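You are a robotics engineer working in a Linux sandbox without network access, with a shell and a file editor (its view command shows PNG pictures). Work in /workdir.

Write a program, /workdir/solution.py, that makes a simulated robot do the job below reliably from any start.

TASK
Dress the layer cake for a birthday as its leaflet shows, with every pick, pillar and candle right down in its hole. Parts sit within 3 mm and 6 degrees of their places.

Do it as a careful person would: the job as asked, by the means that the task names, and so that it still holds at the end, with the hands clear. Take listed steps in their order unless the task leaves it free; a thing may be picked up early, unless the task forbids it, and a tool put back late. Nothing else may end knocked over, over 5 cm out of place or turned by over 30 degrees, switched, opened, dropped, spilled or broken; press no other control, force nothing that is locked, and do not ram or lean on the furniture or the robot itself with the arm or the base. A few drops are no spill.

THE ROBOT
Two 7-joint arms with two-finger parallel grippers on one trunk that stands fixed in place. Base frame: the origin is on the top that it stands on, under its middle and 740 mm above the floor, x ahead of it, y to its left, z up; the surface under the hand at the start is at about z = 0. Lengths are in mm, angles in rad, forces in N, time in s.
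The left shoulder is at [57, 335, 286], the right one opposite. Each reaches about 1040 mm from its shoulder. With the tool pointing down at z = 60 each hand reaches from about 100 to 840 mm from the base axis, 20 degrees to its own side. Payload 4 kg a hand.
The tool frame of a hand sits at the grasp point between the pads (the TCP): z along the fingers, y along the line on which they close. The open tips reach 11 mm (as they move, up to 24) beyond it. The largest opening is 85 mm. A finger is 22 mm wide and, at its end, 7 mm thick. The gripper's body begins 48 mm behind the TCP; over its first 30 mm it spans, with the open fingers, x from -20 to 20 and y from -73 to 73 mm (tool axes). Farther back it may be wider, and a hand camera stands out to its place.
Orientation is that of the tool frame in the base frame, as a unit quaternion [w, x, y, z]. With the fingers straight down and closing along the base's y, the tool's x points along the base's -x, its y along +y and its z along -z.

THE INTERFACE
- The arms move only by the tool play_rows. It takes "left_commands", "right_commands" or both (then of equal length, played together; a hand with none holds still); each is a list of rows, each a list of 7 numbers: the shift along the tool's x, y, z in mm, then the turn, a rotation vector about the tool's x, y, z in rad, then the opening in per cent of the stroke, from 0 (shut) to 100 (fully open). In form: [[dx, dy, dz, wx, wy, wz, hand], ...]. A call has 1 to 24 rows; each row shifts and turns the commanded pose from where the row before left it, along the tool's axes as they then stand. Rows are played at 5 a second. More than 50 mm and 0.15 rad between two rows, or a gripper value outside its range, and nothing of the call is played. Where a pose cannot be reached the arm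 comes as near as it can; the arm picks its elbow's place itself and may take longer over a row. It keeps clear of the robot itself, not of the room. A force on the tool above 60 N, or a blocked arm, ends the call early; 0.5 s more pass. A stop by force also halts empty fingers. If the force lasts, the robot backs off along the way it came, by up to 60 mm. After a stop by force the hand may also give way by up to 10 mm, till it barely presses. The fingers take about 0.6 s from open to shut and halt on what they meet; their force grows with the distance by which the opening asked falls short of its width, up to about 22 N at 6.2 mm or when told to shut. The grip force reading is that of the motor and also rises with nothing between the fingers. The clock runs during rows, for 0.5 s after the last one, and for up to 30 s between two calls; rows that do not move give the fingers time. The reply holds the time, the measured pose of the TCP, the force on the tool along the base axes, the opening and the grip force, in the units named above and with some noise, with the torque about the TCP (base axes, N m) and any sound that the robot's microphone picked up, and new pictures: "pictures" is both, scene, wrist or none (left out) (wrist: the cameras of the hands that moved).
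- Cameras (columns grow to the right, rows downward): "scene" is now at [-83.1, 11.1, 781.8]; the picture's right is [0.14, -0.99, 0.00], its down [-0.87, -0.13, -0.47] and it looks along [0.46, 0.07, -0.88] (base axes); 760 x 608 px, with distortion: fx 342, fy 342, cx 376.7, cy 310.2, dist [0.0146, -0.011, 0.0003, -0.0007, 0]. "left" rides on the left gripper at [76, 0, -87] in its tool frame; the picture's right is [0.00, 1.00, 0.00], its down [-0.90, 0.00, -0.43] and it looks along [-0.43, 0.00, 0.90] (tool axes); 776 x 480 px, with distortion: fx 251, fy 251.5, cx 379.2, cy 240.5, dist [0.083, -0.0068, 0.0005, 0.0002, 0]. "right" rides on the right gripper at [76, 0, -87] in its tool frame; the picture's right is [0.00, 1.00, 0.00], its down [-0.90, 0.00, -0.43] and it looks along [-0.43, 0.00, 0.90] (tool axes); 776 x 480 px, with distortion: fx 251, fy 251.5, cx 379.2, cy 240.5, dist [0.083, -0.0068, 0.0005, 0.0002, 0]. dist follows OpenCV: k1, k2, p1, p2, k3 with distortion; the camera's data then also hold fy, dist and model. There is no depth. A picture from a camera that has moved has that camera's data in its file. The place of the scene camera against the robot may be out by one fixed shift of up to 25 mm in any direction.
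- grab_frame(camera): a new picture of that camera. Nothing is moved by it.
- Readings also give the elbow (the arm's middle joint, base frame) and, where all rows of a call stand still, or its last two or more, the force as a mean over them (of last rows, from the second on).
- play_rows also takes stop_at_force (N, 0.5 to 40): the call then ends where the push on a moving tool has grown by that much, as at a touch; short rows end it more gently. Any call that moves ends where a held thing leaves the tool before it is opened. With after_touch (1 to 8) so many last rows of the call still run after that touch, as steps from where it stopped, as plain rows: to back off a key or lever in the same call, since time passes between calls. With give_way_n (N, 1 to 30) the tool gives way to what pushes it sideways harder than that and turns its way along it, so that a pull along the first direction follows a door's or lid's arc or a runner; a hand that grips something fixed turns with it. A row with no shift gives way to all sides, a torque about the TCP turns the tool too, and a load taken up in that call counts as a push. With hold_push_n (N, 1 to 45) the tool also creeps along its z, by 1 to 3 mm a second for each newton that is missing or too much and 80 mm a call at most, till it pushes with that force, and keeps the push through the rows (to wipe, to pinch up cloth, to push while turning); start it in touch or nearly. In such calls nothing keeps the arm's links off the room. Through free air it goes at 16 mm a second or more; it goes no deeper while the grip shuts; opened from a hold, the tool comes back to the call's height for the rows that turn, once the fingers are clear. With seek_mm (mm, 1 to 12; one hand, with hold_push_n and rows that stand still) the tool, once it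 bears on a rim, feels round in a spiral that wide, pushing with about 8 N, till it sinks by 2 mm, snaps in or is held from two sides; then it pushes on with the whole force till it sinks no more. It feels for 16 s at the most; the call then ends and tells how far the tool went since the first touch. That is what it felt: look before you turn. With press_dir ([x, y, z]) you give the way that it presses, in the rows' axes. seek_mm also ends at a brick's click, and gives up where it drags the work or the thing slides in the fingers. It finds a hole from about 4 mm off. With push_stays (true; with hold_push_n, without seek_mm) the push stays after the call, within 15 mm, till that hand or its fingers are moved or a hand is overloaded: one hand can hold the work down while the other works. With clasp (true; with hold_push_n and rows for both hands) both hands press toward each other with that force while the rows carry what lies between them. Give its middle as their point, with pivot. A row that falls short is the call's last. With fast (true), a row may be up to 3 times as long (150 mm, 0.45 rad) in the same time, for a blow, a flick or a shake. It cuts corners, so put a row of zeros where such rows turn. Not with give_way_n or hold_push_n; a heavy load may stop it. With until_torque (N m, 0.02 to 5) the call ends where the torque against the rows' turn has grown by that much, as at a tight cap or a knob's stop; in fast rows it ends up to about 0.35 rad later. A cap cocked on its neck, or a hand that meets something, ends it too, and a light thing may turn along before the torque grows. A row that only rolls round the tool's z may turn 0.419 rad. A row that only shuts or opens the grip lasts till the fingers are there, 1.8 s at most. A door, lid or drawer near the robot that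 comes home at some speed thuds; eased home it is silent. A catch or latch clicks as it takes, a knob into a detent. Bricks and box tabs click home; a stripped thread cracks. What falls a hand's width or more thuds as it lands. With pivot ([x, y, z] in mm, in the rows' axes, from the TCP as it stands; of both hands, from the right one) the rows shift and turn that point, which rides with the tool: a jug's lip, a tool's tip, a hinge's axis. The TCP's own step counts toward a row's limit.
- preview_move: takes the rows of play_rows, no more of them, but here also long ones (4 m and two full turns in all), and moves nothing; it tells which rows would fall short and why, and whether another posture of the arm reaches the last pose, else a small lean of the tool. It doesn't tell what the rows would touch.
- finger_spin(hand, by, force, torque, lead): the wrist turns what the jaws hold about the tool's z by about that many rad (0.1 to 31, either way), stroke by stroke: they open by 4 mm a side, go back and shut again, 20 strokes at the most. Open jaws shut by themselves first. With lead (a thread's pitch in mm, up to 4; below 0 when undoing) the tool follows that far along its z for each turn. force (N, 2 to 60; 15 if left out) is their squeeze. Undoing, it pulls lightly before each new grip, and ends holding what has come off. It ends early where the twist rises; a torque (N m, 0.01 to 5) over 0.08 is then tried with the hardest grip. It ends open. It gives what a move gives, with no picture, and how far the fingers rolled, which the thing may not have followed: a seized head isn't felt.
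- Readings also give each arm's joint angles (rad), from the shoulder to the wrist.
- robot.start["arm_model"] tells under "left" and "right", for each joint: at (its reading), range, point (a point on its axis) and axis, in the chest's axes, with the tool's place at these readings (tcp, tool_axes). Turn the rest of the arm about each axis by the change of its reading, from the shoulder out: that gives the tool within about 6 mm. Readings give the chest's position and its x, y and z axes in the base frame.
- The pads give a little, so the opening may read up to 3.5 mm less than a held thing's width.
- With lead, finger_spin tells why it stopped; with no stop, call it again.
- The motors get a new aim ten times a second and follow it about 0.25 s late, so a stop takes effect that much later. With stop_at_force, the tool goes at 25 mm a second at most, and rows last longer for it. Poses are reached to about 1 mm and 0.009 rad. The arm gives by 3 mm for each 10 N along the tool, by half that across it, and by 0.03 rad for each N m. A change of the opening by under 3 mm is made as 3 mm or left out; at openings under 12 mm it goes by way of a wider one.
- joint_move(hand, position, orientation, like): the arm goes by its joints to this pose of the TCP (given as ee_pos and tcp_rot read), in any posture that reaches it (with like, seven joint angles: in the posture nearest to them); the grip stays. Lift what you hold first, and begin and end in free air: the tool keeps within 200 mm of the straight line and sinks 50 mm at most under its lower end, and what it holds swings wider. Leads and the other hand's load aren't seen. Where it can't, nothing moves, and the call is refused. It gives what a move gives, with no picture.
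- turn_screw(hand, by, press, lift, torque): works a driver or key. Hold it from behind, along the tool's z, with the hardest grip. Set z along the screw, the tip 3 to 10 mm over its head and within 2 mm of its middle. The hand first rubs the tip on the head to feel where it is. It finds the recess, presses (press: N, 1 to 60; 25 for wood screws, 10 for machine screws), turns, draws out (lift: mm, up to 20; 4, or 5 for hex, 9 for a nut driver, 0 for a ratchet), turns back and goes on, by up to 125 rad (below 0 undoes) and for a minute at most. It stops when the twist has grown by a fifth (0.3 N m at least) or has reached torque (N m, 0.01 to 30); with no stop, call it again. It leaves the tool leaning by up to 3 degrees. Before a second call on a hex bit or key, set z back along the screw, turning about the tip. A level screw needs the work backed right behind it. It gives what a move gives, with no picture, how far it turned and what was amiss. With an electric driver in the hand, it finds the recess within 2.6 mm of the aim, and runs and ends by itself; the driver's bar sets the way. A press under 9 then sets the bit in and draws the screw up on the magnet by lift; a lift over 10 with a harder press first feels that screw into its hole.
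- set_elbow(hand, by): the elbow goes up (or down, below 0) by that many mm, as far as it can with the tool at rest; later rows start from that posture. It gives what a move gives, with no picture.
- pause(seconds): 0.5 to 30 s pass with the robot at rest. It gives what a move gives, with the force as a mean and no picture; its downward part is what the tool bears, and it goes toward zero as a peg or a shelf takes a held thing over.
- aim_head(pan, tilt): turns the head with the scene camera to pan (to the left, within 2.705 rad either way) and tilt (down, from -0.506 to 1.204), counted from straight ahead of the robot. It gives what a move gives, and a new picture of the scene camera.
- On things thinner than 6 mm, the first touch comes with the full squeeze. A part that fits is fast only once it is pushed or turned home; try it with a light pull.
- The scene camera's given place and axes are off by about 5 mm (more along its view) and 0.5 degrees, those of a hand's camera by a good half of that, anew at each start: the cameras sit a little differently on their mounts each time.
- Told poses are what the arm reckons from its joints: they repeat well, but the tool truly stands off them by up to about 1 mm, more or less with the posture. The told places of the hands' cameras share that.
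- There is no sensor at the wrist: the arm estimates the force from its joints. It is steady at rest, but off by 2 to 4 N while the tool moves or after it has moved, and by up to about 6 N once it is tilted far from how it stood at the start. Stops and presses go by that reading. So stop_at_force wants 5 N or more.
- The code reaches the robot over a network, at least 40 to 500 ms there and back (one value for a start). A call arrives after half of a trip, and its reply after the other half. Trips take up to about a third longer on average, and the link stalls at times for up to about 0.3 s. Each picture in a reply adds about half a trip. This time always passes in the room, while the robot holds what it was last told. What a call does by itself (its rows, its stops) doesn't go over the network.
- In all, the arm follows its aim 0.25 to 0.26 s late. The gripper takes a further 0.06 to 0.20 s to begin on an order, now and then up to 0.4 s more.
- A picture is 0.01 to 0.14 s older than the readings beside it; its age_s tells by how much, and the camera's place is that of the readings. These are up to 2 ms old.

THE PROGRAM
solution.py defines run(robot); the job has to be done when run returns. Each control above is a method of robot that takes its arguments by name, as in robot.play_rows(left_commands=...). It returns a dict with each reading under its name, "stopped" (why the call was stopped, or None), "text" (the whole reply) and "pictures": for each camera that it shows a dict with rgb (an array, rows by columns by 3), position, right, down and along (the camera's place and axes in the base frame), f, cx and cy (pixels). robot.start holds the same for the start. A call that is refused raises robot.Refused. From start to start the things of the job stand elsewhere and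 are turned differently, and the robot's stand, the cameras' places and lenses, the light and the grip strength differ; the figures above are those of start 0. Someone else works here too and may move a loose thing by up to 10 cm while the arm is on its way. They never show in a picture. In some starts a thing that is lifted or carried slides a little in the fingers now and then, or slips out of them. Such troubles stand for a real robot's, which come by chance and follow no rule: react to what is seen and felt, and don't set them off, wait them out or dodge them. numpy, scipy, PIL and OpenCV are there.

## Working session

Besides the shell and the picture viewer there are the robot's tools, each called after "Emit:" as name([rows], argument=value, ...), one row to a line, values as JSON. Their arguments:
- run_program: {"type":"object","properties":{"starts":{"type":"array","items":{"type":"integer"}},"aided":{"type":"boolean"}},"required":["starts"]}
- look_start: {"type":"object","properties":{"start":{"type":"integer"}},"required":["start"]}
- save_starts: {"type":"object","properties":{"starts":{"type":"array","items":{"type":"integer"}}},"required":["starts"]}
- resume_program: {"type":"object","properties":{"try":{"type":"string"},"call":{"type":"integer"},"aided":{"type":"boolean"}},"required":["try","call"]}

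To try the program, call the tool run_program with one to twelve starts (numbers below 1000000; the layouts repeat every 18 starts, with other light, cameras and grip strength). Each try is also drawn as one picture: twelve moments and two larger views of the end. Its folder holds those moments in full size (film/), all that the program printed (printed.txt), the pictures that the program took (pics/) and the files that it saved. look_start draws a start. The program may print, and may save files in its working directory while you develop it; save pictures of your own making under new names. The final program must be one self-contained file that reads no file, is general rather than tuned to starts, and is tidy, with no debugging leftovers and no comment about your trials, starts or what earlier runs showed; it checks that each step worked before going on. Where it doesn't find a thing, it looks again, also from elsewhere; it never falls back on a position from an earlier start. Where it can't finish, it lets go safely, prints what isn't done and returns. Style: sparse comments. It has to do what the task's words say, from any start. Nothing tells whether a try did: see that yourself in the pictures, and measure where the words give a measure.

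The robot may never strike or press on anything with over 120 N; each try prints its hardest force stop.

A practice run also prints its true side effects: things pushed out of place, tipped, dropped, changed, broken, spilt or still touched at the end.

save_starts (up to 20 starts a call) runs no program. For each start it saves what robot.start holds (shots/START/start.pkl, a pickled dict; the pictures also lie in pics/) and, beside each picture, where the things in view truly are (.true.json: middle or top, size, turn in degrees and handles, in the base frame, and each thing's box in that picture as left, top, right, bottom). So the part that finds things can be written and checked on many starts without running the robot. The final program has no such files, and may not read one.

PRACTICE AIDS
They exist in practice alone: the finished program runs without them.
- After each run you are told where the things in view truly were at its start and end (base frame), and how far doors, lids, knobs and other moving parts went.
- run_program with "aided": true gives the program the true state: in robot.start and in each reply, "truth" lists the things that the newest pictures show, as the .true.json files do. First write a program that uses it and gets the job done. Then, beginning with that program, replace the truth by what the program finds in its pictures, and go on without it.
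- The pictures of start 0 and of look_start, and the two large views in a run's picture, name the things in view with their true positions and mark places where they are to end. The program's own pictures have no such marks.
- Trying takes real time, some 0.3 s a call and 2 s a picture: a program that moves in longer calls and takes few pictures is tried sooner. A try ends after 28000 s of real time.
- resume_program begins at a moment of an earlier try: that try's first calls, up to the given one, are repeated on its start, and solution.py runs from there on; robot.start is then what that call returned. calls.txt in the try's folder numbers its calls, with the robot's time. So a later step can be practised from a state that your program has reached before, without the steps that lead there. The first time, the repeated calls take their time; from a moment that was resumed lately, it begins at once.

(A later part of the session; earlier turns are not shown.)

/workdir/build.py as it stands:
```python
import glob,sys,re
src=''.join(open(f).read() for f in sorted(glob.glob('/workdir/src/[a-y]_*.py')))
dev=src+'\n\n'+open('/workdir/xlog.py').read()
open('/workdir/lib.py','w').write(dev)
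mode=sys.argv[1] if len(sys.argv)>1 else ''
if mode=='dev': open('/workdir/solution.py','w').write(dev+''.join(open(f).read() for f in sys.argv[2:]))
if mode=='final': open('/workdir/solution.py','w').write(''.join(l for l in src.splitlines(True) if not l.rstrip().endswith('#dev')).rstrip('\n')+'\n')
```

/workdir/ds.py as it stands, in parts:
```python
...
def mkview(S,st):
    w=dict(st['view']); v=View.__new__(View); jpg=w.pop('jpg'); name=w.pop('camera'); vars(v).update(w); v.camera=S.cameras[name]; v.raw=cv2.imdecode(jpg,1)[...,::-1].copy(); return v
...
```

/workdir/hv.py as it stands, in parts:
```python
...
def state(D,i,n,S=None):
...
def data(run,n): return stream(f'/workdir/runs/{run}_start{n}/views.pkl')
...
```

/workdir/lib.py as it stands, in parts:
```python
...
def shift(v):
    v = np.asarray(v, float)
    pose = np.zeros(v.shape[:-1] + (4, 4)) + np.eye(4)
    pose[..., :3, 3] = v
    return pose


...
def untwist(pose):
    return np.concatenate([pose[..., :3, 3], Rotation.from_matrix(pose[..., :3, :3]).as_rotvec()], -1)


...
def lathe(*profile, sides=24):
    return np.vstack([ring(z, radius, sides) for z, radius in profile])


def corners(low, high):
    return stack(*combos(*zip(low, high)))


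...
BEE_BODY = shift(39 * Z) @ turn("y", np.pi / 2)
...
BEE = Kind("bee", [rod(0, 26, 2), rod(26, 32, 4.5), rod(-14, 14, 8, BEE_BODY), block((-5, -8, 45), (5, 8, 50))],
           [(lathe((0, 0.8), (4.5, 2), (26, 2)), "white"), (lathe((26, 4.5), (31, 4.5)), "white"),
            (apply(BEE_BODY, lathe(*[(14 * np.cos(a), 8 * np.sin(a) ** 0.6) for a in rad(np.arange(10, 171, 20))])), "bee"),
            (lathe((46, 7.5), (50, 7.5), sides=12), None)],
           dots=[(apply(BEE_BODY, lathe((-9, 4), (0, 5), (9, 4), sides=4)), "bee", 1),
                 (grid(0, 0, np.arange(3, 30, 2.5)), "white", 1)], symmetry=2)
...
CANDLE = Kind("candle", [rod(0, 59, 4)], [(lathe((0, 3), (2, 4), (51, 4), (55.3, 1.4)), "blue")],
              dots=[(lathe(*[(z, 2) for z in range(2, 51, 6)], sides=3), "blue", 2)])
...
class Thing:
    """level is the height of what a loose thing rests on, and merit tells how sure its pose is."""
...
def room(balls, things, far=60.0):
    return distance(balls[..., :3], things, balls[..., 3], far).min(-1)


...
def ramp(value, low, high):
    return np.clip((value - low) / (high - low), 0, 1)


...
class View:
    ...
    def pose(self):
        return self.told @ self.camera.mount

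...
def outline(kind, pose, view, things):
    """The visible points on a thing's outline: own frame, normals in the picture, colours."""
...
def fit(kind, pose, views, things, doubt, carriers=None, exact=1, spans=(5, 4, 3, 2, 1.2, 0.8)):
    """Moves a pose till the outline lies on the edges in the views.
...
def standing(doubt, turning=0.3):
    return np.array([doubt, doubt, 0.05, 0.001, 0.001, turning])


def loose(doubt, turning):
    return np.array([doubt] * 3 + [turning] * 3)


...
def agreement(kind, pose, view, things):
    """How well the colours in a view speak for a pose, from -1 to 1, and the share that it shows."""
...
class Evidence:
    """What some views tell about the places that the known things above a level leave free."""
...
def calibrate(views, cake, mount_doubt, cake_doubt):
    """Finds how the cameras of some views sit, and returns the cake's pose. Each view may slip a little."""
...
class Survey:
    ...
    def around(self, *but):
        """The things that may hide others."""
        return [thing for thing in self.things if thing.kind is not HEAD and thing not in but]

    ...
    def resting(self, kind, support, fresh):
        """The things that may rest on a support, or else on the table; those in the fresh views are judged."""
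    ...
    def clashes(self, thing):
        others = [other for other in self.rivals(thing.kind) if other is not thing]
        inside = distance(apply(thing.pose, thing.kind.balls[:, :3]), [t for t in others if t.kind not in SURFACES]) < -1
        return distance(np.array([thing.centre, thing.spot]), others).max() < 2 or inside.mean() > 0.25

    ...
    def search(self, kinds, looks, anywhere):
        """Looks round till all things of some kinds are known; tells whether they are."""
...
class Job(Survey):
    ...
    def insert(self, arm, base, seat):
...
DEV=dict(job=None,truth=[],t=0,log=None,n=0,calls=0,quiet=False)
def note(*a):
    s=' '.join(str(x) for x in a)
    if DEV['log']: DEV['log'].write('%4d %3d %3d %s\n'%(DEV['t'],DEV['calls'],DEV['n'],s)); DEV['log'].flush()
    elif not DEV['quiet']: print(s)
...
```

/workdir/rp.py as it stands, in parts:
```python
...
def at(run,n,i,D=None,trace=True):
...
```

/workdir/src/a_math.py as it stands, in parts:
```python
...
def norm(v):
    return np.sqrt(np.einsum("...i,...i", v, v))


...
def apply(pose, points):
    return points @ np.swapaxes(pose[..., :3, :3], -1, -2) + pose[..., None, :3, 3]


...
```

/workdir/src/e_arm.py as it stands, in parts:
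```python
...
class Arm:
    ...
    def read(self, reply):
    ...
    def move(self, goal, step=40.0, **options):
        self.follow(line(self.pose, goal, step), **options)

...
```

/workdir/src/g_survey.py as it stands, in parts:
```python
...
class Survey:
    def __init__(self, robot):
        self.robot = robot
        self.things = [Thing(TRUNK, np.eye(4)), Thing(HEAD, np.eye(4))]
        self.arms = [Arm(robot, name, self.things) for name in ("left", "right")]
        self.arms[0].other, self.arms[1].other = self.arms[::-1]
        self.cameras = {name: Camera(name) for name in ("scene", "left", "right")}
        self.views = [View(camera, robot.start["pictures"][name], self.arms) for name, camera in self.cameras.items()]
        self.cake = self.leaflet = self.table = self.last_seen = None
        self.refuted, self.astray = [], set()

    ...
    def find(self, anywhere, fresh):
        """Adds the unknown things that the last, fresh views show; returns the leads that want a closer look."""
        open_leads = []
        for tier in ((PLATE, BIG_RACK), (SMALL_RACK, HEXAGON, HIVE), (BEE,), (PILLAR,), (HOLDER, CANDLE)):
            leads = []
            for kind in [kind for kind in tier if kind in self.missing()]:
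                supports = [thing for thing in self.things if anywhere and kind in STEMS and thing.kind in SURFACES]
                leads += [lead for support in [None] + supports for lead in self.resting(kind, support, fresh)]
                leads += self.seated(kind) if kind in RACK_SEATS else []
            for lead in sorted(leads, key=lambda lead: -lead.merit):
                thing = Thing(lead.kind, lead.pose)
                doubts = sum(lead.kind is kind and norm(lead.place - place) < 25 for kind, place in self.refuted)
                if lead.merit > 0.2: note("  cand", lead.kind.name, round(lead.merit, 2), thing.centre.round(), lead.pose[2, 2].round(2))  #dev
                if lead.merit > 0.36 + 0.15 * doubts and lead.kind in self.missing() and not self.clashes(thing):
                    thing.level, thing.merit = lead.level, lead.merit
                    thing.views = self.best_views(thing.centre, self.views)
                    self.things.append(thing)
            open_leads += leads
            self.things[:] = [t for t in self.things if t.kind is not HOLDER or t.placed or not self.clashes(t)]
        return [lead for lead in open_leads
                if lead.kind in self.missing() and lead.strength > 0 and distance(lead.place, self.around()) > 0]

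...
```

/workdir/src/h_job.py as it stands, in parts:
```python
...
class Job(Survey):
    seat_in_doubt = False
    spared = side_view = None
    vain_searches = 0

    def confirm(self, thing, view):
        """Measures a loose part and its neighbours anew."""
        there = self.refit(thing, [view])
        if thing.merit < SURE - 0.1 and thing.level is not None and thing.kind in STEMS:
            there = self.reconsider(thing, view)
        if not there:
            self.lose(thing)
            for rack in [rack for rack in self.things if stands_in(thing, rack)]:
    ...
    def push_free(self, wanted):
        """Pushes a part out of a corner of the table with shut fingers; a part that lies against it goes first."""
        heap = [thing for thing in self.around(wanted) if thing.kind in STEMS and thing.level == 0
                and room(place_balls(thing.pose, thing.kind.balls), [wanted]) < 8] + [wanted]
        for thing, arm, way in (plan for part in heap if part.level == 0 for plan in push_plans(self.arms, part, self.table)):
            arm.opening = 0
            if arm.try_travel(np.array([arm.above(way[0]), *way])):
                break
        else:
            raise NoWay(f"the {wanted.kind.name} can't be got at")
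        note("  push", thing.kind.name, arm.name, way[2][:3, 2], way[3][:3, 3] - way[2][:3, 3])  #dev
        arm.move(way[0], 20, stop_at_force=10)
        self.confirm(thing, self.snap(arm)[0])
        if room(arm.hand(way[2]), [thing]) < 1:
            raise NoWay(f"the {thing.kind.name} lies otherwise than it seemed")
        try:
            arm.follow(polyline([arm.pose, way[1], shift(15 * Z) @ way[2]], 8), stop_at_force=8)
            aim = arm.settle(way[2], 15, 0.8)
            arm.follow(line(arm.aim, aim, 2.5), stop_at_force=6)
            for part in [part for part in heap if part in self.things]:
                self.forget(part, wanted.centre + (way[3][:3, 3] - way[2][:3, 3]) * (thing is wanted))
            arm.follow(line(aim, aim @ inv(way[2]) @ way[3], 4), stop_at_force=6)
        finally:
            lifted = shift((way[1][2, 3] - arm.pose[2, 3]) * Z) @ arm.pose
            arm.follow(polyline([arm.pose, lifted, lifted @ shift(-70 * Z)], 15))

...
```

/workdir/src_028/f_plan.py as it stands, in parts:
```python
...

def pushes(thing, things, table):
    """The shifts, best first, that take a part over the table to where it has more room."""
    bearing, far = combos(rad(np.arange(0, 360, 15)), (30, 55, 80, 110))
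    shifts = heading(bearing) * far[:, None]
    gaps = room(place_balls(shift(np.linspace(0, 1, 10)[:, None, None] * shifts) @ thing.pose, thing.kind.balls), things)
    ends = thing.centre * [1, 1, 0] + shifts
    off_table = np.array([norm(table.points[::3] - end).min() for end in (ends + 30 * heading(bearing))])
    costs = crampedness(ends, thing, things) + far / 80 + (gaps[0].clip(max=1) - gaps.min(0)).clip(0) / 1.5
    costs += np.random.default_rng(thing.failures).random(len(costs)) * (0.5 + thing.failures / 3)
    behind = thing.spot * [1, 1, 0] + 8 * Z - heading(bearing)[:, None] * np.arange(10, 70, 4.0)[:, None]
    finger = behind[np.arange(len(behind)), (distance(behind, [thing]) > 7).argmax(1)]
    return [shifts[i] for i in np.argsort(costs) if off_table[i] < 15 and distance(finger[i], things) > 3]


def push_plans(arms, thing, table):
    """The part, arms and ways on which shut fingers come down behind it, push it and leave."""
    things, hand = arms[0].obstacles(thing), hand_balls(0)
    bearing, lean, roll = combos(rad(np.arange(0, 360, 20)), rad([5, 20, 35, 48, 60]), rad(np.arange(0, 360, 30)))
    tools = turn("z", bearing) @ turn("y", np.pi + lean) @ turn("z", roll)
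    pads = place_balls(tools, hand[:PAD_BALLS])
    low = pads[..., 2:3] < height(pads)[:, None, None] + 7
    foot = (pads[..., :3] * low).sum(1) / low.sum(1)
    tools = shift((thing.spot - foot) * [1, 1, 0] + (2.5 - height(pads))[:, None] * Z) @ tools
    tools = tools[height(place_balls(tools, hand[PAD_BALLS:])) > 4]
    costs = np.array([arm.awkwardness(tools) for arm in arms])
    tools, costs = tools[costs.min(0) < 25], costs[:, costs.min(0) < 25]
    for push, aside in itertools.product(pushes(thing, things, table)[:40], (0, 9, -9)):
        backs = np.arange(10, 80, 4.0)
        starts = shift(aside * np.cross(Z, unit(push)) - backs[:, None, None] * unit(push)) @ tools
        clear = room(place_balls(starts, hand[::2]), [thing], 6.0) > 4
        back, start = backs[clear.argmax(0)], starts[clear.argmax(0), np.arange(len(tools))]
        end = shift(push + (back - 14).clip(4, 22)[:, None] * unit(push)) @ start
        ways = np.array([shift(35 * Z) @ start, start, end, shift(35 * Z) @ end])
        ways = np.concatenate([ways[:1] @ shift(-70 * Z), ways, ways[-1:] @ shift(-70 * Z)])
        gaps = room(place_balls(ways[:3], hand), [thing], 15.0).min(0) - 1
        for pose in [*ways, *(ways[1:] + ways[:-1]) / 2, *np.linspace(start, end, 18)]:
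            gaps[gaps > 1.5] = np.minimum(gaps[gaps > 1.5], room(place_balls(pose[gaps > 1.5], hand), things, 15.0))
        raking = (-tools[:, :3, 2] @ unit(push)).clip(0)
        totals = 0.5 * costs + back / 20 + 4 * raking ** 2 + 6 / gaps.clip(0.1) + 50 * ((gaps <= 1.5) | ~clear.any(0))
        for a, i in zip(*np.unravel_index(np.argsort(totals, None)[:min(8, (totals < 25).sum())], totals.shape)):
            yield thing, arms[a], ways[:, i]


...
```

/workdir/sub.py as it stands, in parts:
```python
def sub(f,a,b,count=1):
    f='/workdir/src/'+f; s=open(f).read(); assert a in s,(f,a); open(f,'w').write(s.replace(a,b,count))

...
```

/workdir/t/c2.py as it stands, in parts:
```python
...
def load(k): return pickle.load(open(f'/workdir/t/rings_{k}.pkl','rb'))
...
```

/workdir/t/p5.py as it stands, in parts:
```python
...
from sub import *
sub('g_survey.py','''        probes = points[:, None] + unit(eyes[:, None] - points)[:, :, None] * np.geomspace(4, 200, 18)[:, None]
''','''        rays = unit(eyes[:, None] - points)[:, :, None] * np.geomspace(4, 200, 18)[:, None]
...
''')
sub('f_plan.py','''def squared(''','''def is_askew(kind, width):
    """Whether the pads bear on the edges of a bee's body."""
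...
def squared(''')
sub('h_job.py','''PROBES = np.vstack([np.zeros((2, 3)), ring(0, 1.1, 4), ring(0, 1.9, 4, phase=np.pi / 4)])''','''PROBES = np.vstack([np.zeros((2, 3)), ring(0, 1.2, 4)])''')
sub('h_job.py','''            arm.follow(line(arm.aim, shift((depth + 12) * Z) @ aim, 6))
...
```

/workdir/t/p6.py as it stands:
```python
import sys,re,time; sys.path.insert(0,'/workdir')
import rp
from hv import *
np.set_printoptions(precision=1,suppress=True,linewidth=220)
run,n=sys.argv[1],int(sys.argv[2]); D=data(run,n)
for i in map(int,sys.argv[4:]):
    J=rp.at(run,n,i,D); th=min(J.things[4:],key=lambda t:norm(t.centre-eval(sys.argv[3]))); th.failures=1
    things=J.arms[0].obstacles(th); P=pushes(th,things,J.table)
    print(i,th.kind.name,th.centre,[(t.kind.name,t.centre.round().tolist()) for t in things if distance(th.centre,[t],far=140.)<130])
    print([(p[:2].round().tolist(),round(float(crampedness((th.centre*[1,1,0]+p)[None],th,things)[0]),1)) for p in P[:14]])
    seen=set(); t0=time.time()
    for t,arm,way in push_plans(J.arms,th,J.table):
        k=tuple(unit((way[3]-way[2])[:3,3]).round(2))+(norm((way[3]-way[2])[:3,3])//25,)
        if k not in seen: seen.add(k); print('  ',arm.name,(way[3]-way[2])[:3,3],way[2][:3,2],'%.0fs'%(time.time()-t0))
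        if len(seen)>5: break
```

View /workdir/v/a.png

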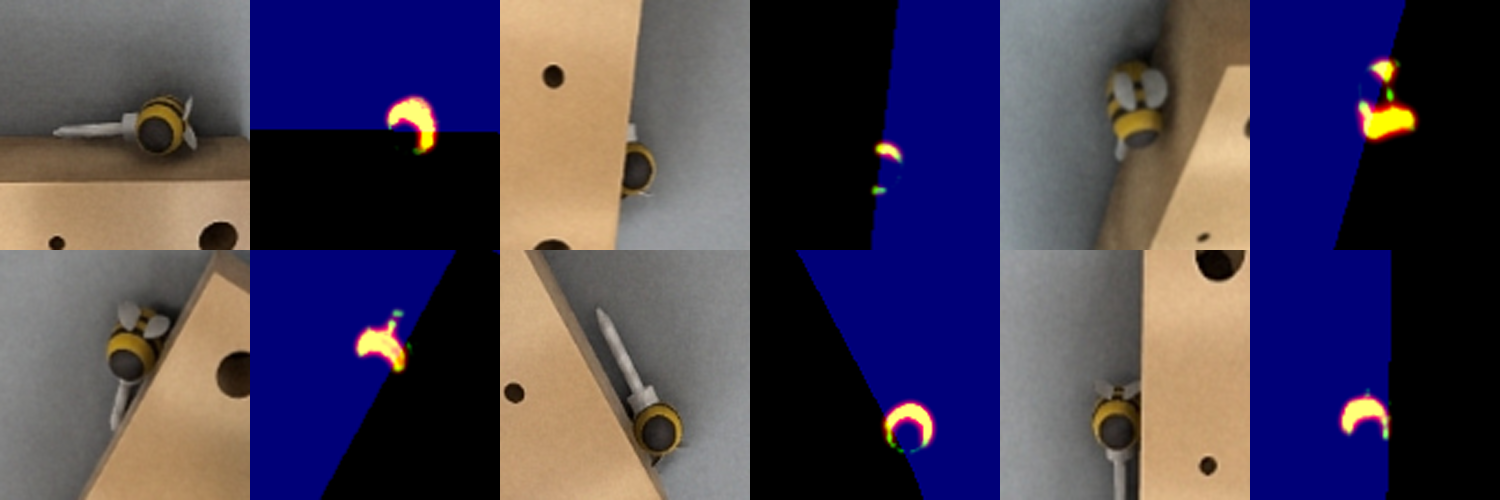

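```bash
cd /workdir && cat > t/b2.py <<'E'
"""single-view bee identification under variants"""
import sys,re,time,glob,collections; sys.path.insert(0,'/workdir')
import rp,lib
from hv import *
np.set_printoptions(precision=2,suppress=True,linewidth=220); DEV['quiet']=True
old=list(BEE.dots)
V={'old':old,'r6.5':[(apply(BEE_BODY,lathe((-7,6),(0,6.5),(7,6),sides=6)),'bee',1),old[1]]}
ovote=Evidence.vote; mode=dict(agree=False,things=None)
def vote(s,dots,poses,most=99):
    v=ovote(s,dots,poses,most)
    if mode['agree'] and len(poses)==1: v=np.maximum(v,np.mean([agreement(BEE,poses[0],w,mode['things'])[0] for w in s.views]))
    return v
Evidence.vote=vote
R=[]
for f in sorted(sum([glob.glob('/workdir/runs/'+p) for p in sys.argv[2:]],[])):
    run,n=re.search(r'(\d+)_start(\d+)',f).groups(); n=int(n); D=data(run,n)
    L=open(f+'/log.txt').read().splitlines(); idx=[int(l.split()[2]) for l in L if 'explore' in l and "'bee'" in l]
    J=rp.at(run,n,20,D); pick=idx[::max(1,len(idx)//7)]+([259,318,220,251,263] if n==117 else [])
    for i in pick:
        if i>=len(D) or D[i]['view']['camera']=='scene' or not D[i]['truth']: continue
        J=state(D,i,n,J); J.things[:]=[t for t in J.things if t.kind is not BEE or t.placed]; J.views=[mkview(J,D[i])]; mode['things']=J.around()
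        T=[t for t in D[i]['truth'] if 'sugar bee' in t['name'] and t['centre'][2]<30]
        row=collections.defaultdict(dict)
        for name,dots,ag in (('old','old',0),('agree','old',1),('r6.5','r6.5',0),('both','r6.5',1)):
            BEE.dots=V[dots]; mode['agree']=ag
            for l in J.resting(BEE,None,1):
                if l.pose is None: continue
                c=Thing(BEE,l.pose); t=min(T,key=lambda t:norm(c.centre-t['centre']),default=None); e=norm(c.centre-t['centre']) if t else 99
                row[tuple(l.place.round())][name]=(l.merit*(not J.clashes(c)),e,t['tilt'] if t else -1)
        R+=[(run,n,i,k,v) for k,v in row.items()]
pickle.dump(R,open(sys.argv[1],'wb'))
E
(time python t/b2.py /tmp/b0.pkl '028*' '025*') 2>&1 | tail -4 & (python t/b2.py /tmp/b1.pkl '027*' '026*') 2>&1 | tail -4; wait
cat > t/b3.py <<'E'
import pickle,numpy as np
np.set_printoptions(precision=2,suppress=True,linewidth=220)
R=pickle.load(open('/tmp/b0.pkl','rb'))+pickle.load(open('/tmp/b1.pkl','rb'))
for name in R[0][4]:
    A=np.array([r[4].get(name,(0,99,-1)) for r in R]); good=A[:,1]<6; near=(A[:,1]<35)&~good; far=A[:,1]>=35; end=good&(A[:,2]==70)
    print(name,'good',good.sum(),np.percentile(A[good,0],[5,15,50]),'>.36:',(A[good,0]>.36).sum(),'| on end',end.sum(),np.sort(A[end,0]),'| wrong pose',near.sum(),(A[near,0]>.36).sum(),'| phantom',far.sum(),np.sort(A[far,0])[-6:])
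E
python t/b3.py
```

```text
real	1m31.733s
user	1m26.402s
sys	0m2.074s
old good 79 [0.3  0.46 0.64] >.36: 72 | on end 10 [0.22 0.24 0.32 0.38 0.45 0.49 0.5  0.52 0.54 0.55] | wrong pose 12 6 | phantom 113 [0.73 0.73 0.73 0.74 0.74 0.76]
agree good 77 [0.37 0.5  0.65] >.36: 73 | on end 9 [0.22 0.33 0.38 0.45 0.49 0.5  0.52 0.54 0.55] | wrong pose 14 8 | phantom 113 [0.73 0.73 0.73 0.74 0.74 0.76]
r6.5 good 79 [0.35 0.45 0.64] >.36: 73 | on end 8 [0.18 0.35 0.48 0.5  0.53 0.55 0.56 0.62] | wrong pose 10 6 | phantom 115 [0.73 0.73 0.73 0.74 0.75 0.75]
both good 79 [0.42 0.49 0.65] >.36: 76 | on end 8 [0.2  0.35 0.48 0.5  0.53 0.55 0.56 0.62] | wrong pose 10 6 | phantom 115 [0.73 0.73 0.73 0.74 0.75 0.75]
```

```bash
cd /workdir && python - <<'E'
import pickle,numpy as np
R=pickle.load(open('/tmp/b0.pkl','rb'))+pickle.load(open('/tmp/b1.pkl','rb'))
for r in R:
    v=r[4]; m=[v.get(k,(0,99,-1)) for k in('old','agree','r6.5','both')]
    acc=[x[0]>.36 for x in m]
    if len(set(acc))>1 or r[1]==117 and r[2] in(259,318,220,251,263) and m[0][1]<35: print(r[0],r[1],r[2],[int(x) for x in r[3]],' '.join('%.2f/%.0f'%x[:2] for x in m),m[0][2])
E
```

```text
025 29 17 [184, 372, 9] 0.39/122 0.47/118 0.34/122 0.40/119 90
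025 31 136 [316, 342, 9] 0.31/99 0.43/99 0.29/99 0.39/99 -1
025 33 15 [466, 153, 9] 0.32/461 0.43/462 0.38/464 0.52/464 90
025 34 61 [268, 441, 9] 0.35/8 0.37/8 0.46/2 0.49/2 90
025 34 61 [181, 264, 9] 0.32/41 0.40/44 0.39/41 0.57/41 90
028 117 15 [274, 78, 9] 0.33/113 0.43/114 0.35/114 0.48/114 90
028 117 259 [343, 300, 9] 0.32/4 0.33/3 0.35/5 0.35/4 70
028 117 318 [340, 300, 9] 0.24/1 0.28/22 0.18/5 0.20/5 70
028 117 220 [349, 300, 9] 0.49/2 0.49/2 0.56/2 0.56/2 70
028 117 251 [319, 300, 9] 0.38/5 0.38/5 0.17/10 0.17/10 70
028 117 263 [334, 300, 9] 0.15/17 0.20/17 0.00/99 0.00/99 70
028 117 263 [349, 297, 9] 0.00/29 0.00/29 0.00/99 0.00/99 70
028 128 84 [244, 75, 9] 0.26/5 0.34/5 0.25/5 0.37/5 95
026 110 15 [247, 69, 9] 0.35/1 0.35/1 0.43/3 0.43/3 95
026 110 49 [283, 150, 9] 0.24/94 0.39/94 0.23/94 0.34/94 95
026 113 59 [124, 297, 9] 0.30/1 0.39/1 0.34/1 0.44/1 135
027 114 25 [97, 36, 9] 0.27/290 0.43/290 0.28/291 0.45/290 90
027 116 39 [523, 132, 9] 0.44/52 0.68/52 0.26/63 0.29/52 180
027 116 56 [214, 381, 9] 0.36/191 0.40/196 0.38/195 0.42/195 90
027 118 17 [187, 273, 9] 0.28/11 0.40/11 0.36/1 0.48/1 180
027 131 142 [358, 207, 9] 0.47/99 0.53/99 0.36/99 0.43/99 -1
```

```bash
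cd /workdir && cat > /tmp/e5.py <<'E'
import sys; sys.path.insert(0,'/workdir')
from sub import *
sub('g_survey.py','''                if lead.merit > 0.2: note("  cand"''','''                expected = self.last_seen is not None and norm((lead.place - self.last_seen)[:2]) < 60
                if lead.merit > 0.2: note("  cand"''')
sub('g_survey.py','if lead.merit > 0.36 + 0.15 * doubts and lead.kind','if lead.merit > 0.36 + 0.15 * doubts - 0.06 * expected and lead.kind')
sub('f_plan.py','''def pushes(thing, things, table):
    """The shifts, best first, that take a part over the table to where it has more room."""''','''def pushes(thing, things, table, corners):
    """The shifts, best first, that take a part over the table to where it has more room, and off the known corners."""''')
sub('f_plan.py','''    costs += np.random.default_rng(thing.failures).random(len(costs)) * (0.5 + thing.failures / 3)
''','''    costs += np.random.default_rng(len(corners)).random(len(costs)) * (0.5 + thing.failures / 3)
    costs += 1.2 * sum(ramp(norm((ends - corner)[:, :2]), 70, 20) for corner in corners)
''')
sub('f_plan.py','def push_plans(arms, thing, table):','def push_plans(arms, thing, table, corners):')
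sub('f_plan.py','pushes(thing, things, table)[:40]','pushes(thing, things, table, corners)[:40]')
sub('h_job.py','''        for thing, arm, way in (plan for part in heap if part.level == 0 for plan in push_plans(self.arms, part, self.table)):
''','''        for thing, arm, way in (plan for part in heap if part.level == 0
                                for plan in push_plans(self.arms, part, self.table, self.corners)):
''')
sub('h_job.py','''        arm.move(way[0], 20, stop_at_force=10)
''','''        self.corners.append(thing.centre)
        arm.move(way[0], 20, stop_at_force=10)
''')
sub('h_job.py','''    seat_in_doubt = False
    spared = side_view = None
    vain_searches = 0
''','''    def __init__(self, robot):
        super().__init__(robot)
        self.seat_in_doubt = False
        self.spared = self.side_view = None
        self.corners, self.vain_searches = [], 0
''')
E
python /tmp/e5.py && sed -i 's/^def pushes(thing, things, table, corners)/def pushes(thing, things, table, nooks)/; s/off the known corners\./off the known nooks./; s/default_rng(len(corners))/default_rng(len(nooks))/; s/ramp(norm((ends - corner)\[:, :2\]), 70, 20) for corner in corners/ramp(norm((ends - nook)[:, :2]), 70, 20) for nook in nooks/; s/def push_plans(arms, thing, table, corners)/def push_plans(arms, thing, table, nooks)/; s/pushes(thing, things, table, corners)\[:40\]/pushes(thing, things, table, nooks)[:40]/' src/f_plan.py && sed -i 's/self\.corners/self.nooks/g' src/h_job.py && python build.py && grep -n -E 'nook|corners' src/f_plan.py src/h_job.py && sed -i 's/P=pushes(th,things,J.table)/NK=[np.array([303,298,9.]),np.array([336,298,9.])][:NN]; P=pushes(th,things,J.table,NK)/; s/push_plans(J.arms,th,J.table)/push_plans(J.arms,th,J.table,NK)/; s/^run,n=sys.argv\[1\]/NN=2; run,n=sys.argv[1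]/' t/p6.py && python t/p6.py 028 117 320,298,10 255 | cut -c1-250; cat t/dryall.sh; ls *.py
```

```text
src/f_plan.py:144:def pushes(thing, things, table, nooks):
src/f_plan.py:145:    """The shifts, best first, that take a part over the table to where it has more room, and off the known nooks."""
src/f_plan.py:152:    costs += np.random.default_rng(len(nooks)).random(len(costs)) * (0.5 + thing.failures / 3)
src/f_plan.py:153:    costs += 1.2 * sum(ramp(norm((ends - nook)[:, :2]), 70, 20) for nook in nooks)
src/f_plan.py:159:def push_plans(arms, thing, table, nooks):
src/f_plan.py:171:    for push, aside in itertools.product(pushes(thing, things, table, nooks)[:40], (0, 9, -9)):
src/h_job.py:36:        self.nooks, self.vain_searches = [], 0
src/h_job.py:109:                                for plan in push_plans(self.arms, part, self.table, self.nooks)):
src/h_job.py:116:        self.nooks.append(thing.centre)
255 bee [305.2 298.4   9.5] [('plate', [460.0, 215.0, 36.0]), ('rack', [304.0, 214.0, 21.0]), ('pillar', [358.0, 214.0, 50.0])]
[([110.0, 0.0], 6.3), ([-53.0, 14.0], 7.0), ([80.0, 0.0], 6.3), ([-106.0, 28.0], 7.1), ([-77.0, 21.0], 7.4), ([55.0, 0.0], 6.5), ([-29.0, 8.0], 6.7), ([30.0, 0.0], 6.3), ([-30.0, 0.0], 7.3), ([-55.0, 0.0], 8.0), ([-110.0, 0.0], 8.0), ([-80.0, 0.0], 8
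   left [132.   0.   0.] [-0.3 -0.2 -0.9] 1s
   left [-68.6  18.4   0. ] [-0.6 -0.5 -0.7] 2s
   left [102.   0.   0.] [-0.3 -0.2 -0.9] 3s
   left [-121.7   32.6    0. ] [-0.6 -0.5 -0.7] 3s
   left [-92.7  24.8   0. ] [-0.6 -0.5 -0.7] 4s
   left [77.  0.  0.] [-0.3 -0.2 -0.9] 5s
#!/bin/bash
# usage: dryall.sh RUN n n n
r=$1; shift
printf '%s\n' "$@" | xargs -P 2 -I{} sh -c "python dry.py $r {} v > t/dry_{}.txt 2>&1"
for n in "$@"; do echo "--- $n"; grep -v "^  plan\|  *[a-z ]* t [0-9]* cpu\|^==" t/dry_$n.txt | cut -c1-130 | uniq -c | head -20; done
build.py
cal1.py
dev.py
dry.py
ds.py
fake.py
geo.py
hv.py
ins.py
kin.py
lib.py
m0.py
rp.py
solution.py
sub.py
sv.py
vv.py
x1.py
x2.py
x3.py
x4.py
x5.py
x6.py
x7.py
x8.py
xlog.py
```

```bash
cd /workdir && python build.py dev && cp -r src src_029 && python -m pyflakes lib.py 2>&1 | head; python - <<'E'
import sys; sys.path.insert(0,'/workdir')
import rp
from hv import *
D=data('028',128); J=rp.at('028',128,45,D); v=mkview(J,D[45])
print([x.shape for x in outline(CANDLE,shift(v.eye-100*v.pose[:3,2]),v,J.around())], fit(CANDLE,shift(v.eye-100*v.pose[:3,2]),[v],J.around(),standing(2))[1:])
J=rp.at('028',128,14,D); s=mkview(J,D[3]); print(s.camera.name); print(calibrate([s],state(D,17,128).cake.pose,loose(25,.006),loose(.01,1e-4))[:3,3],untwist(s.camera.mount))
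E
```

```text
python3.13: No module named pyflakes
[(0, 3), (0, 2), (0,)] (0.0, 0)
Traceback (most recent call last):
  File "<stdin>", line 6, in <module>
  File "/workdir/rp.py", line 7, in at
    c=J.all(NEXT_PLACE)[0].pose; fixed=[J.things[0],J.leaflet]
      ~~~~~~~~~~~~~~~~~^^^
IndexError: list index out of range
```

```bash
cd /workdir && python - <<'E'
import sys; sys.path.insert(0,'/workdir')
from hv import *
D=data('028',128); J=state(D,13,128); s=mkview(J,D[3]); print(s.camera.name,untwist(s.camera.mount))
c=state(D,17,128).cake.pose; s.camera.mount=D[17]['cams']['scene']['mount']@shift([1.,1,0]); print(untwist(s.camera.mount)*[1,1,1,1e3,1e3,1e3])
print(calibrate([s],c,loose(25,.006),loose(.01,1e-4))[:3,3],untwist(s.camera.mount)*[1,1,1,1e3,1e3,1e3])
E
```

```text
scene [-0.    2.85  5.    0.    0.    0.  ]
[ 2.28  3.97 11.17 -1.34 -0.21 -3.08]
  calibrated 1 px 0.3 slip 0.1 14
  calibrated 1 px 0.3 slip 0.1 12
[373.35  11.59   0.  ] [ 1.15  2.75 11.01 -1.58 -0.02 -3.12]
```

Emit:
run_program(starts=[128,117,146,135,139,156], aided=true)

```text
start 128: the program ran to its end; ended at 2198 s after 1413 calls; force stops 0; side effects: none; picture: runs/029_start128/film.png
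truly, at the start (base frame, mm): layer cake middle [373.0, 11.0, 39.0], turned -88.0 degrees; cake pillar middle [434.0, 313.0, 11.0], turned -172.0 degrees; cake pillar middle [357.0, 265.0, 50.0], turned -90.0 degrees; cake pillar middle [357.0, 210.0, 50.0], turned -90.0 degrees; honeycomb plate middle [529.0, 282.0, 37.0], turned -90.0 degrees; hexagon cake middle [179.0, -149.0, 18.0], turned -119.0 degrees; candle holder middle [423.0, -332.0, 8.0], turned 102.0 degrees; birthday candle middle [363.0, -165.0, 36.0], turned -89.0 degrees; hexagon cake middle [189.0, -279.0, 18.0], turned -14.0 degrees; candle holder middle [504.0, -226.0, 8.0], turned -70.0 degrees; birthday candle middle [364.0, -215.0, 36.0], turned -89.0 degrees; hexagon cake middle [289.0, -351.0, 18.0], turned -150.0 degrees; candle holder middle [409.0, -251.0, 8.0], turned -167.0 degrees; birthday candle middle [364.0, -265.0, 36.0], turned -89.0 degrees; sugar bee middle [264.0, 75.0, 10.0], turned -70.0 degrees; sugar bee middle [354.0, 355.0, 6.0], turned 85.0 degrees
truly, at the end (base frame, mm): layer cake middle [373.0, 11.0, 39.0], turned -88.0 degrees; honeycomb plate middle [373.0, 11.0, 157.0], turned 152.0 degrees; hexagon cake middle [392.0, 48.0, 152.0], turned -88.0 degrees; candle holder middle [392.0, 48.0, 169.0], turned -87.0 degrees; birthday candle middle [395.0, -23.0, 203.0], turned -116.0 degrees; hexagon cake middle [331.0, 8.0, 152.0], turned -148.0 degrees; candle holder middle [332.0, 8.0, 169.0], turned 39.0 degrees; birthday candle middle [332.0, 8.0, 203.0], turned -92.0 degrees; hexagon cake middle [395.0, -25.0, 152.0], turned -88.0 degrees; candle holder middle [395.0, -24.0, 169.0], turned -32.0 degrees; birthday candle middle [392.0, 48.0, 203.0],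 turned -52.0 degrees; sugar bee middle [375.0, -81.0, 75.0], turned 3.0 degrees; sugar bee middle [453.0, -32.0, 75.0], turned 61.0 degrees; sugar bee middle [370.0, 104.0, 75.0], turned -178.0 degrees; sugar bee middle [292.0, 55.0, 75.0], turned -119.0 degrees; sugar bee middle [450.0, 60.0, 75.0], turned 121.0 degrees

start 117: the program ran to its end; ended at 4683 s after 2405 calls; force stops 0; side effects: none; picture: runs/029_start117/film.png
truly, at the start (base frame, mm): layer cake middle [335.0, -40.0, 39.0], turned -90.0 degrees; cake pillar middle [449.0, 362.0, 11.0], turned -136.0 degrees; cake pillar middle [357.0, 215.0, 50.0], turned -90.0 degrees; cake pillar middle [392.0, 111.0, 11.0], turned -87.0 degrees; honeycomb plate middle [460.0, 215.0, 37.0], turned -90.0 degrees; hexagon cake middle [91.0, -47.0, 18.0], turned 3.0 degrees; candle holder middle [434.0, -402.0, 8.0], turned -63.0 degrees; birthday candle middle [368.0, -246.0, 36.0], turned -95.0 degrees; hexagon cake middle [119.0, -204.0, 18.0], turned -95.0 degrees; candle holder middle [162.0, -71.0, 8.0], turned -2.0 degrees; birthday candle middle [364.0, -296.0, 36.0], turned -95.0 degrees; hexagon cake middle [272.0, -419.0, 18.0], turned 177.0 degrees; candle holder middle [422.0, -322.0, 8.0], turned 115.0 degrees; birthday candle middle [359.0, -346.0, 36.0], turned -95.0 degrees; sugar bee middle [331.0, 299.0, 9.0], turned -1.0 degrees; sugar bee middle [476.0, 115.0, 19.0], turned 117.0 degrees
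truly, at the end (base frame, mm): layer cake middle [335.0, -40.0, 39.0], turned -90.0 degrees; honeycomb plate middle [334.0, -41.0, 157.0], turned -90.0 degrees; hexagon cake middle [354.0, -76.0, 152.0], turned 150.0 degrees; candle holder middle [356.0, -6.0, 169.0], turned -155.0 degrees; birthday candle middle [356.0, -6.0, 203.0], turned -84.0 degrees; hexagon cake middle [356.0, -6.0, 152.0], turned 30.0 degrees; candle holder middle [295.0, -43.0, 169.0], turned -62.0 degrees; birthday candle middle [295.0, -43.0, 203.0], turned -92.0 degrees; hexagon cake middle [294.0, -42.0, 152.0], turned 91.0 degrees; candle holder middle [355.0, -76.0, 169.0], turned 152.0 degrees; birthday candle middle [355.0, -76.0, 203.0], turned 6.0 degrees; sugar bee middle [414.0, -86.0, 75.0], turned -120.0 degrees; sugar bee middle [255.0, -85.0, 75.0], turned 120.0 degrees; sugar bee middle [335.0, 52.0, 75.0], turned 0.0 degrees; sugar bee middle [335.0, -132.0, 75.0], turned 1.0 degrees; sugar bee middle [414.0, 6.0, 75.0], turned -60.0 degrees

start 146: the program ran to its end; ended at 2753 s after 1449 calls; force stops 0; side effects: none; picture: runs/029_start146/film.png
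truly, at the start (base frame, mm): layer cake middle [373.0, 11.0, 39.0], turned -88.0 degrees; cake pillar middle [434.0, 313.0, 11.0], turned -172.0 degrees; cake pillar middle [357.0, 265.0, 50.0], turned -90.0 degrees; cake pillar middle [357.0, 210.0, 50.0], turned -90.0 degrees; honeycomb plate middle [529.0, 282.0, 37.0], turned -90.0 degrees; hexagon cake middle [179.0, -149.0, 18.0], turned -119.0 degrees; candle holder middle [423.0, -332.0, 8.0], turned 102.0 degrees; birthday candle middle [363.0, -165.0, 36.0], turned -89.0 degrees; hexagon cake middle [189.0, -279.0, 18.0], turned -14.0 degrees; candle holder middle [504.0, -226.0, 8.0], turned -70.0 degrees; birthday candle middle [364.0, -215.0, 36.0], turned -89.0 degrees; hexagon cake middle [289.0, -351.0, 18.0], turned -150.0 degrees; candle holder middle [409.0, -251.0, 8.0], turned -167.0 degrees; birthday candle middle [364.0, -265.0, 36.0], turned -89.0 degrees; sugar bee middle [264.0, 75.0, 10.0], turned -70.0 degrees; sugar bee middle [354.0, 355.0, 6.0], turned 85.0 degrees
truly, at the end (base frame, mm): layer cake middle [373.0, 11.0, 39.0], turned -88.0 degrees; honeycomb plate middle [372.0, 11.0, 157.0], turned -88.0 degrees; hexagon cake middle [394.0, -24.0, 152.0], turned -28.0 degrees; candle holder middle [392.0, 47.0, 169.0], turned -71.0 degrees; birthday candle middle [392.0, 47.0, 203.0], turned -142.0 degrees; hexagon cake middle [392.0, 47.0, 152.0], turned 92.0 degrees; candle holder middle [331.0, 9.0, 169.0], turned 33.0 degrees; birthday candle middle [331.0, 9.0, 203.0], turned -126.0 degrees; hexagon cake middle [331.0, 9.0, 152.0], turned -88.0 degrees; candle holder middle [394.0, -25.0, 169.0], turned -121.0 degrees; birthday candle middle [394.0, -25.0, 203.0],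 turned -104.0 degrees; sugar bee middle [375.0, -81.0, 75.0], turned 1.0 degrees; sugar bee middle [454.0, -33.0, 75.0], turned -118.0 degrees; sugar bee middle [370.0, 104.0, 75.0], turned -178.0 degrees; sugar bee middle [292.0, 56.0, 75.0], turned -118.0 degrees; sugar bee middle [451.0, 59.0, 75.0], turned 122.0 degrees

start 135: the program ran to its end; ended at 3154 s after 1645 calls; force stops 1, the hardest at 60 N; side effects: none; picture: runs/029_start135/film.png
truly, at the start (base frame, mm): layer cake middle [335.0, -40.0, 39.0], turned -90.0 degrees; cake pillar middle [449.0, 362.0, 11.0], turned -136.0 degrees; cake pillar middle [357.0, 215.0, 50.0], turned -90.0 degrees; cake pillar middle [392.0, 111.0, 11.0], turned -87.0 degrees; honeycomb plate middle [460.0, 215.0, 37.0], turned -90.0 degrees; hexagon cake middle [91.0, -47.0, 18.0], turned 3.0 degrees; candle holder middle [434.0, -402.0, 8.0], turned -63.0 degrees; birthday candle middle [368.0, -246.0, 36.0], turned -95.0 degrees; hexagon cake middle [119.0, -204.0, 18.0], turned -95.0 degrees; candle holder middle [162.0, -71.0, 8.0], turned -2.0 degrees; birthday candle middle [364.0, -296.0, 36.0], turned -95.0 degrees; hexagon cake middle [272.0, -419.0, 18.0], turned 177.0 degrees; candle holder middle [422.0, -322.0, 8.0], turned 115.0 degrees; birthday candle middle [359.0, -346.0, 36.0], turned -95.0 degrees; sugar bee middle [331.0, 299.0, 9.0], turned -1.0 degrees; sugar bee middle [476.0, 115.0, 19.0], turned 117.0 degrees
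truly, at the end (base frame, mm): layer cake middle [335.0, -41.0, 39.0], turned -90.0 degrees; cake pillar middle [381.0, -41.0, 87.0], turned 78.0 degrees; honeycomb plate middle [335.0, -42.0, 157.0], turned -90.0 degrees; hexagon cake middle [355.0, -77.0, 152.0], turned -150.0 degrees; candle holder middle [356.0, -6.0, 169.0], turned -117.0 degrees; birthday candle middle [356.0, -7.0, 203.0], turned -14.0 degrees; hexagon cake middle [356.0, -6.0, 152.0], turned 30.0 degrees; candle holder middle [294.0, -42.0, 169.0], turned -58.0 degrees; birthday candle middle [295.0, -42.0, 203.0], turned -86.0 degrees; hexagon cake middle [294.0, -42.0, 152.0], turned 90.0 degrees; candle holder middle [355.0, -77.0, 169.0], turned 72.0 degrees; birthday candle middle [356.0, -77.0, 203.0], turned -91.0 degrees; sugar bee middle [415.0, -86.0, 75.0], turned -120.0 degrees; sugar bee middle [255.0, -87.0, 75.0], turned -60.0 degrees; sugar bee middle [335.0, 51.0, 75.0], turned 0.0 degrees; sugar bee middle [335.0, -133.0, 75.0], turned 0.0 degrees

start 139: the program ran to its end; ended at 2359 s after 1379 calls; force stops 0; side effects: none; picture: runs/029_start139/film.png
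truly, at the start (base frame, mm): layer cake middle [339.0, -11.0, 39.0], turned -90.0 degrees; cake pillar middle [354.0, 375.0, 11.0], turned 95.0 degrees; cake pillar middle [357.0, 215.0, 50.0], turned -90.0 degrees; cake pillar middle [357.0, 160.0, 50.0], turned -90.0 degrees; honeycomb plate middle [460.0, 215.0, 37.0], turned -90.0 degrees; hexagon cake middle [153.0, -135.0, 18.0], turned -118.0 degrees; candle holder middle [463.0, -305.0, 8.0], turned -98.0 degrees; birthday candle middle [368.0, -178.0, 36.0], turned -91.0 degrees; hexagon cake middle [229.0, -328.0, 18.0], turned -62.0 degrees; candle holder middle [357.0, -432.0, 8.0], turned 148.0 degrees; birthday candle middle [368.0, -228.0, 36.0], turned -91.0 degrees; hexagon cake middle [157.0, -421.0, 18.0], turned -4.0 degrees; candle holder middle [400.0, -184.0, 8.0], turned -150.0 degrees; birthday candle middle [367.0, -278.0, 36.0], turned -91.0 degrees; sugar bee middle [528.0, 321.0, 23.0], turned -5.0 degrees; sugar bee middle [423.0, 368.0, 8.0], turned -160.0 degrees
truly, at the end (base frame, mm): layer cake middle [339.0, -11.0, 39.0], turned -90.0 degrees; cake pillar middle [316.0, -52.0, 87.0], turned -116.0 degrees; honeycomb plate middle [339.0, -12.0, 157.0], turned -90.0 degrees; hexagon cake middle [299.0, -12.0, 152.0], turned -31.0 degrees; candle holder middle [359.0, -48.0, 169.0], turned -150.0 degrees; birthday candle middle [299.0, -12.0, 203.0], turned -126.0 degrees; hexagon cake middle [360.0, -48.0, 152.0], turned -29.0 degrees; candle holder middle [299.0, -12.0, 169.0], turned 40.0 degrees; birthday candle middle [359.0, -48.0, 203.0], turned -118.0 degrees; hexagon cake middle [360.0, 23.0, 152.0], turned 30.0 degrees; candle holder middle [360.0, 24.0, 169.0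], turned 60.0 degrees; birthday candle middle [360.0, 24.0, 203.0], turned -93.0 degrees; sugar bee middle [259.0, -57.0, 75.0], turned 120.0 degrees; sugar bee middle [338.0, -104.0, 75.0], turned 180.0 degrees; sugar bee middle [338.0, 81.0, 75.0], turned -180.0 degrees; sugar bee middle [419.0, -57.0, 75.0], turned 60.0 degrees

start 156: the program ran to its end; ended at 2878 s after 1422 calls; force stops 0; side effects: none; picture: runs/029_start156/film.png
truly, at the start (base frame, mm): layer cake middle [279.0, 88.0, 39.0], turned -135.0 degrees; cake pillar middle [514.0, 292.0, 50.0], turned -135.0 degrees; cake pillar middle [475.0, 253.0, 50.0], turned -135.0 degrees; cake pillar middle [382.0, 197.0, 11.0], turned -107.0 degrees; honeycomb plate middle [643.0, 168.0, 37.0], turned -174.0 degrees; hexagon cake middle [83.0, 145.0, 18.0], turned -116.0 degrees; candle holder middle [-113.0, -78.0, 8.0], turned -129.0 degrees; birthday candle middle [242.0, -154.0, 36.0], turned -165.0 degrees; hexagon cake middle [95.0, -54.0, 18.0], turned -159.0 degrees; candle holder middle [411.0, -18.0, 8.0], turned 17.0 degrees; birthday candle middle [194.0, -167.0, 36.0], turned -165.0 degrees; hexagon cake middle [-110.0, 57.0, 18.0], turned 113.0 degrees; candle holder middle [204.0, -199.0, 8.0], turned -115.0 degrees; birthday candle middle [146.0, -180.0, 36.0], turned -165.0 degrees; sugar bee middle [483.0, 39.0, 8.0], turned 75.0 degrees; sugar bee middle [289.0, 401.0, 6.0], turned -169.0 degrees
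truly, at the end (base frame, mm): layer cake middle [279.0, 88.0, 39.0], turned -135.0 degrees; cake pillar middle [291.0, 132.0, 87.0], turned 45.0 degrees; honeycomb plate middle [279.0, 87.0, 157.0], turned 105.0 degrees; hexagon cake middle [251.0, 116.0, 152.0], turned 165.0 degrees; candle holder middle [251.0, 116.0, 169.0], turned 145.0 degrees; birthday candle middle [320.0, 98.0, 203.0], turned 132.0 degrees; hexagon cake middle [320.0, 98.0, 152.0], turned -135.0 degrees; candle holder middle [269.0, 48.0, 169.0], turned -153.0 degrees; birthday candle middle [270.0, 48.0, 203.0], turned 4.0 degrees; hexagon cake middle [269.0, 48.0, 152.0], turned -16.0 degrees; candle holder middle [320.0, 98.0, 169.0], turned -23.0 degrees; birthday candle middle [251.0, 116.0, 203.0], turned -81.0 degrees; sugar bee middle [214.0, 23.0, 75.0], turned 135.0 degrees; sugar bee middle [303.0, -1.0, 75.0], turned 15.0 degrees; sugar bee middle [256.0, 177.0, 75.0], turned 15.0 degrees; sugar bee middle [191.0, 112.0, 75.0], turned 75.0 degrees
```

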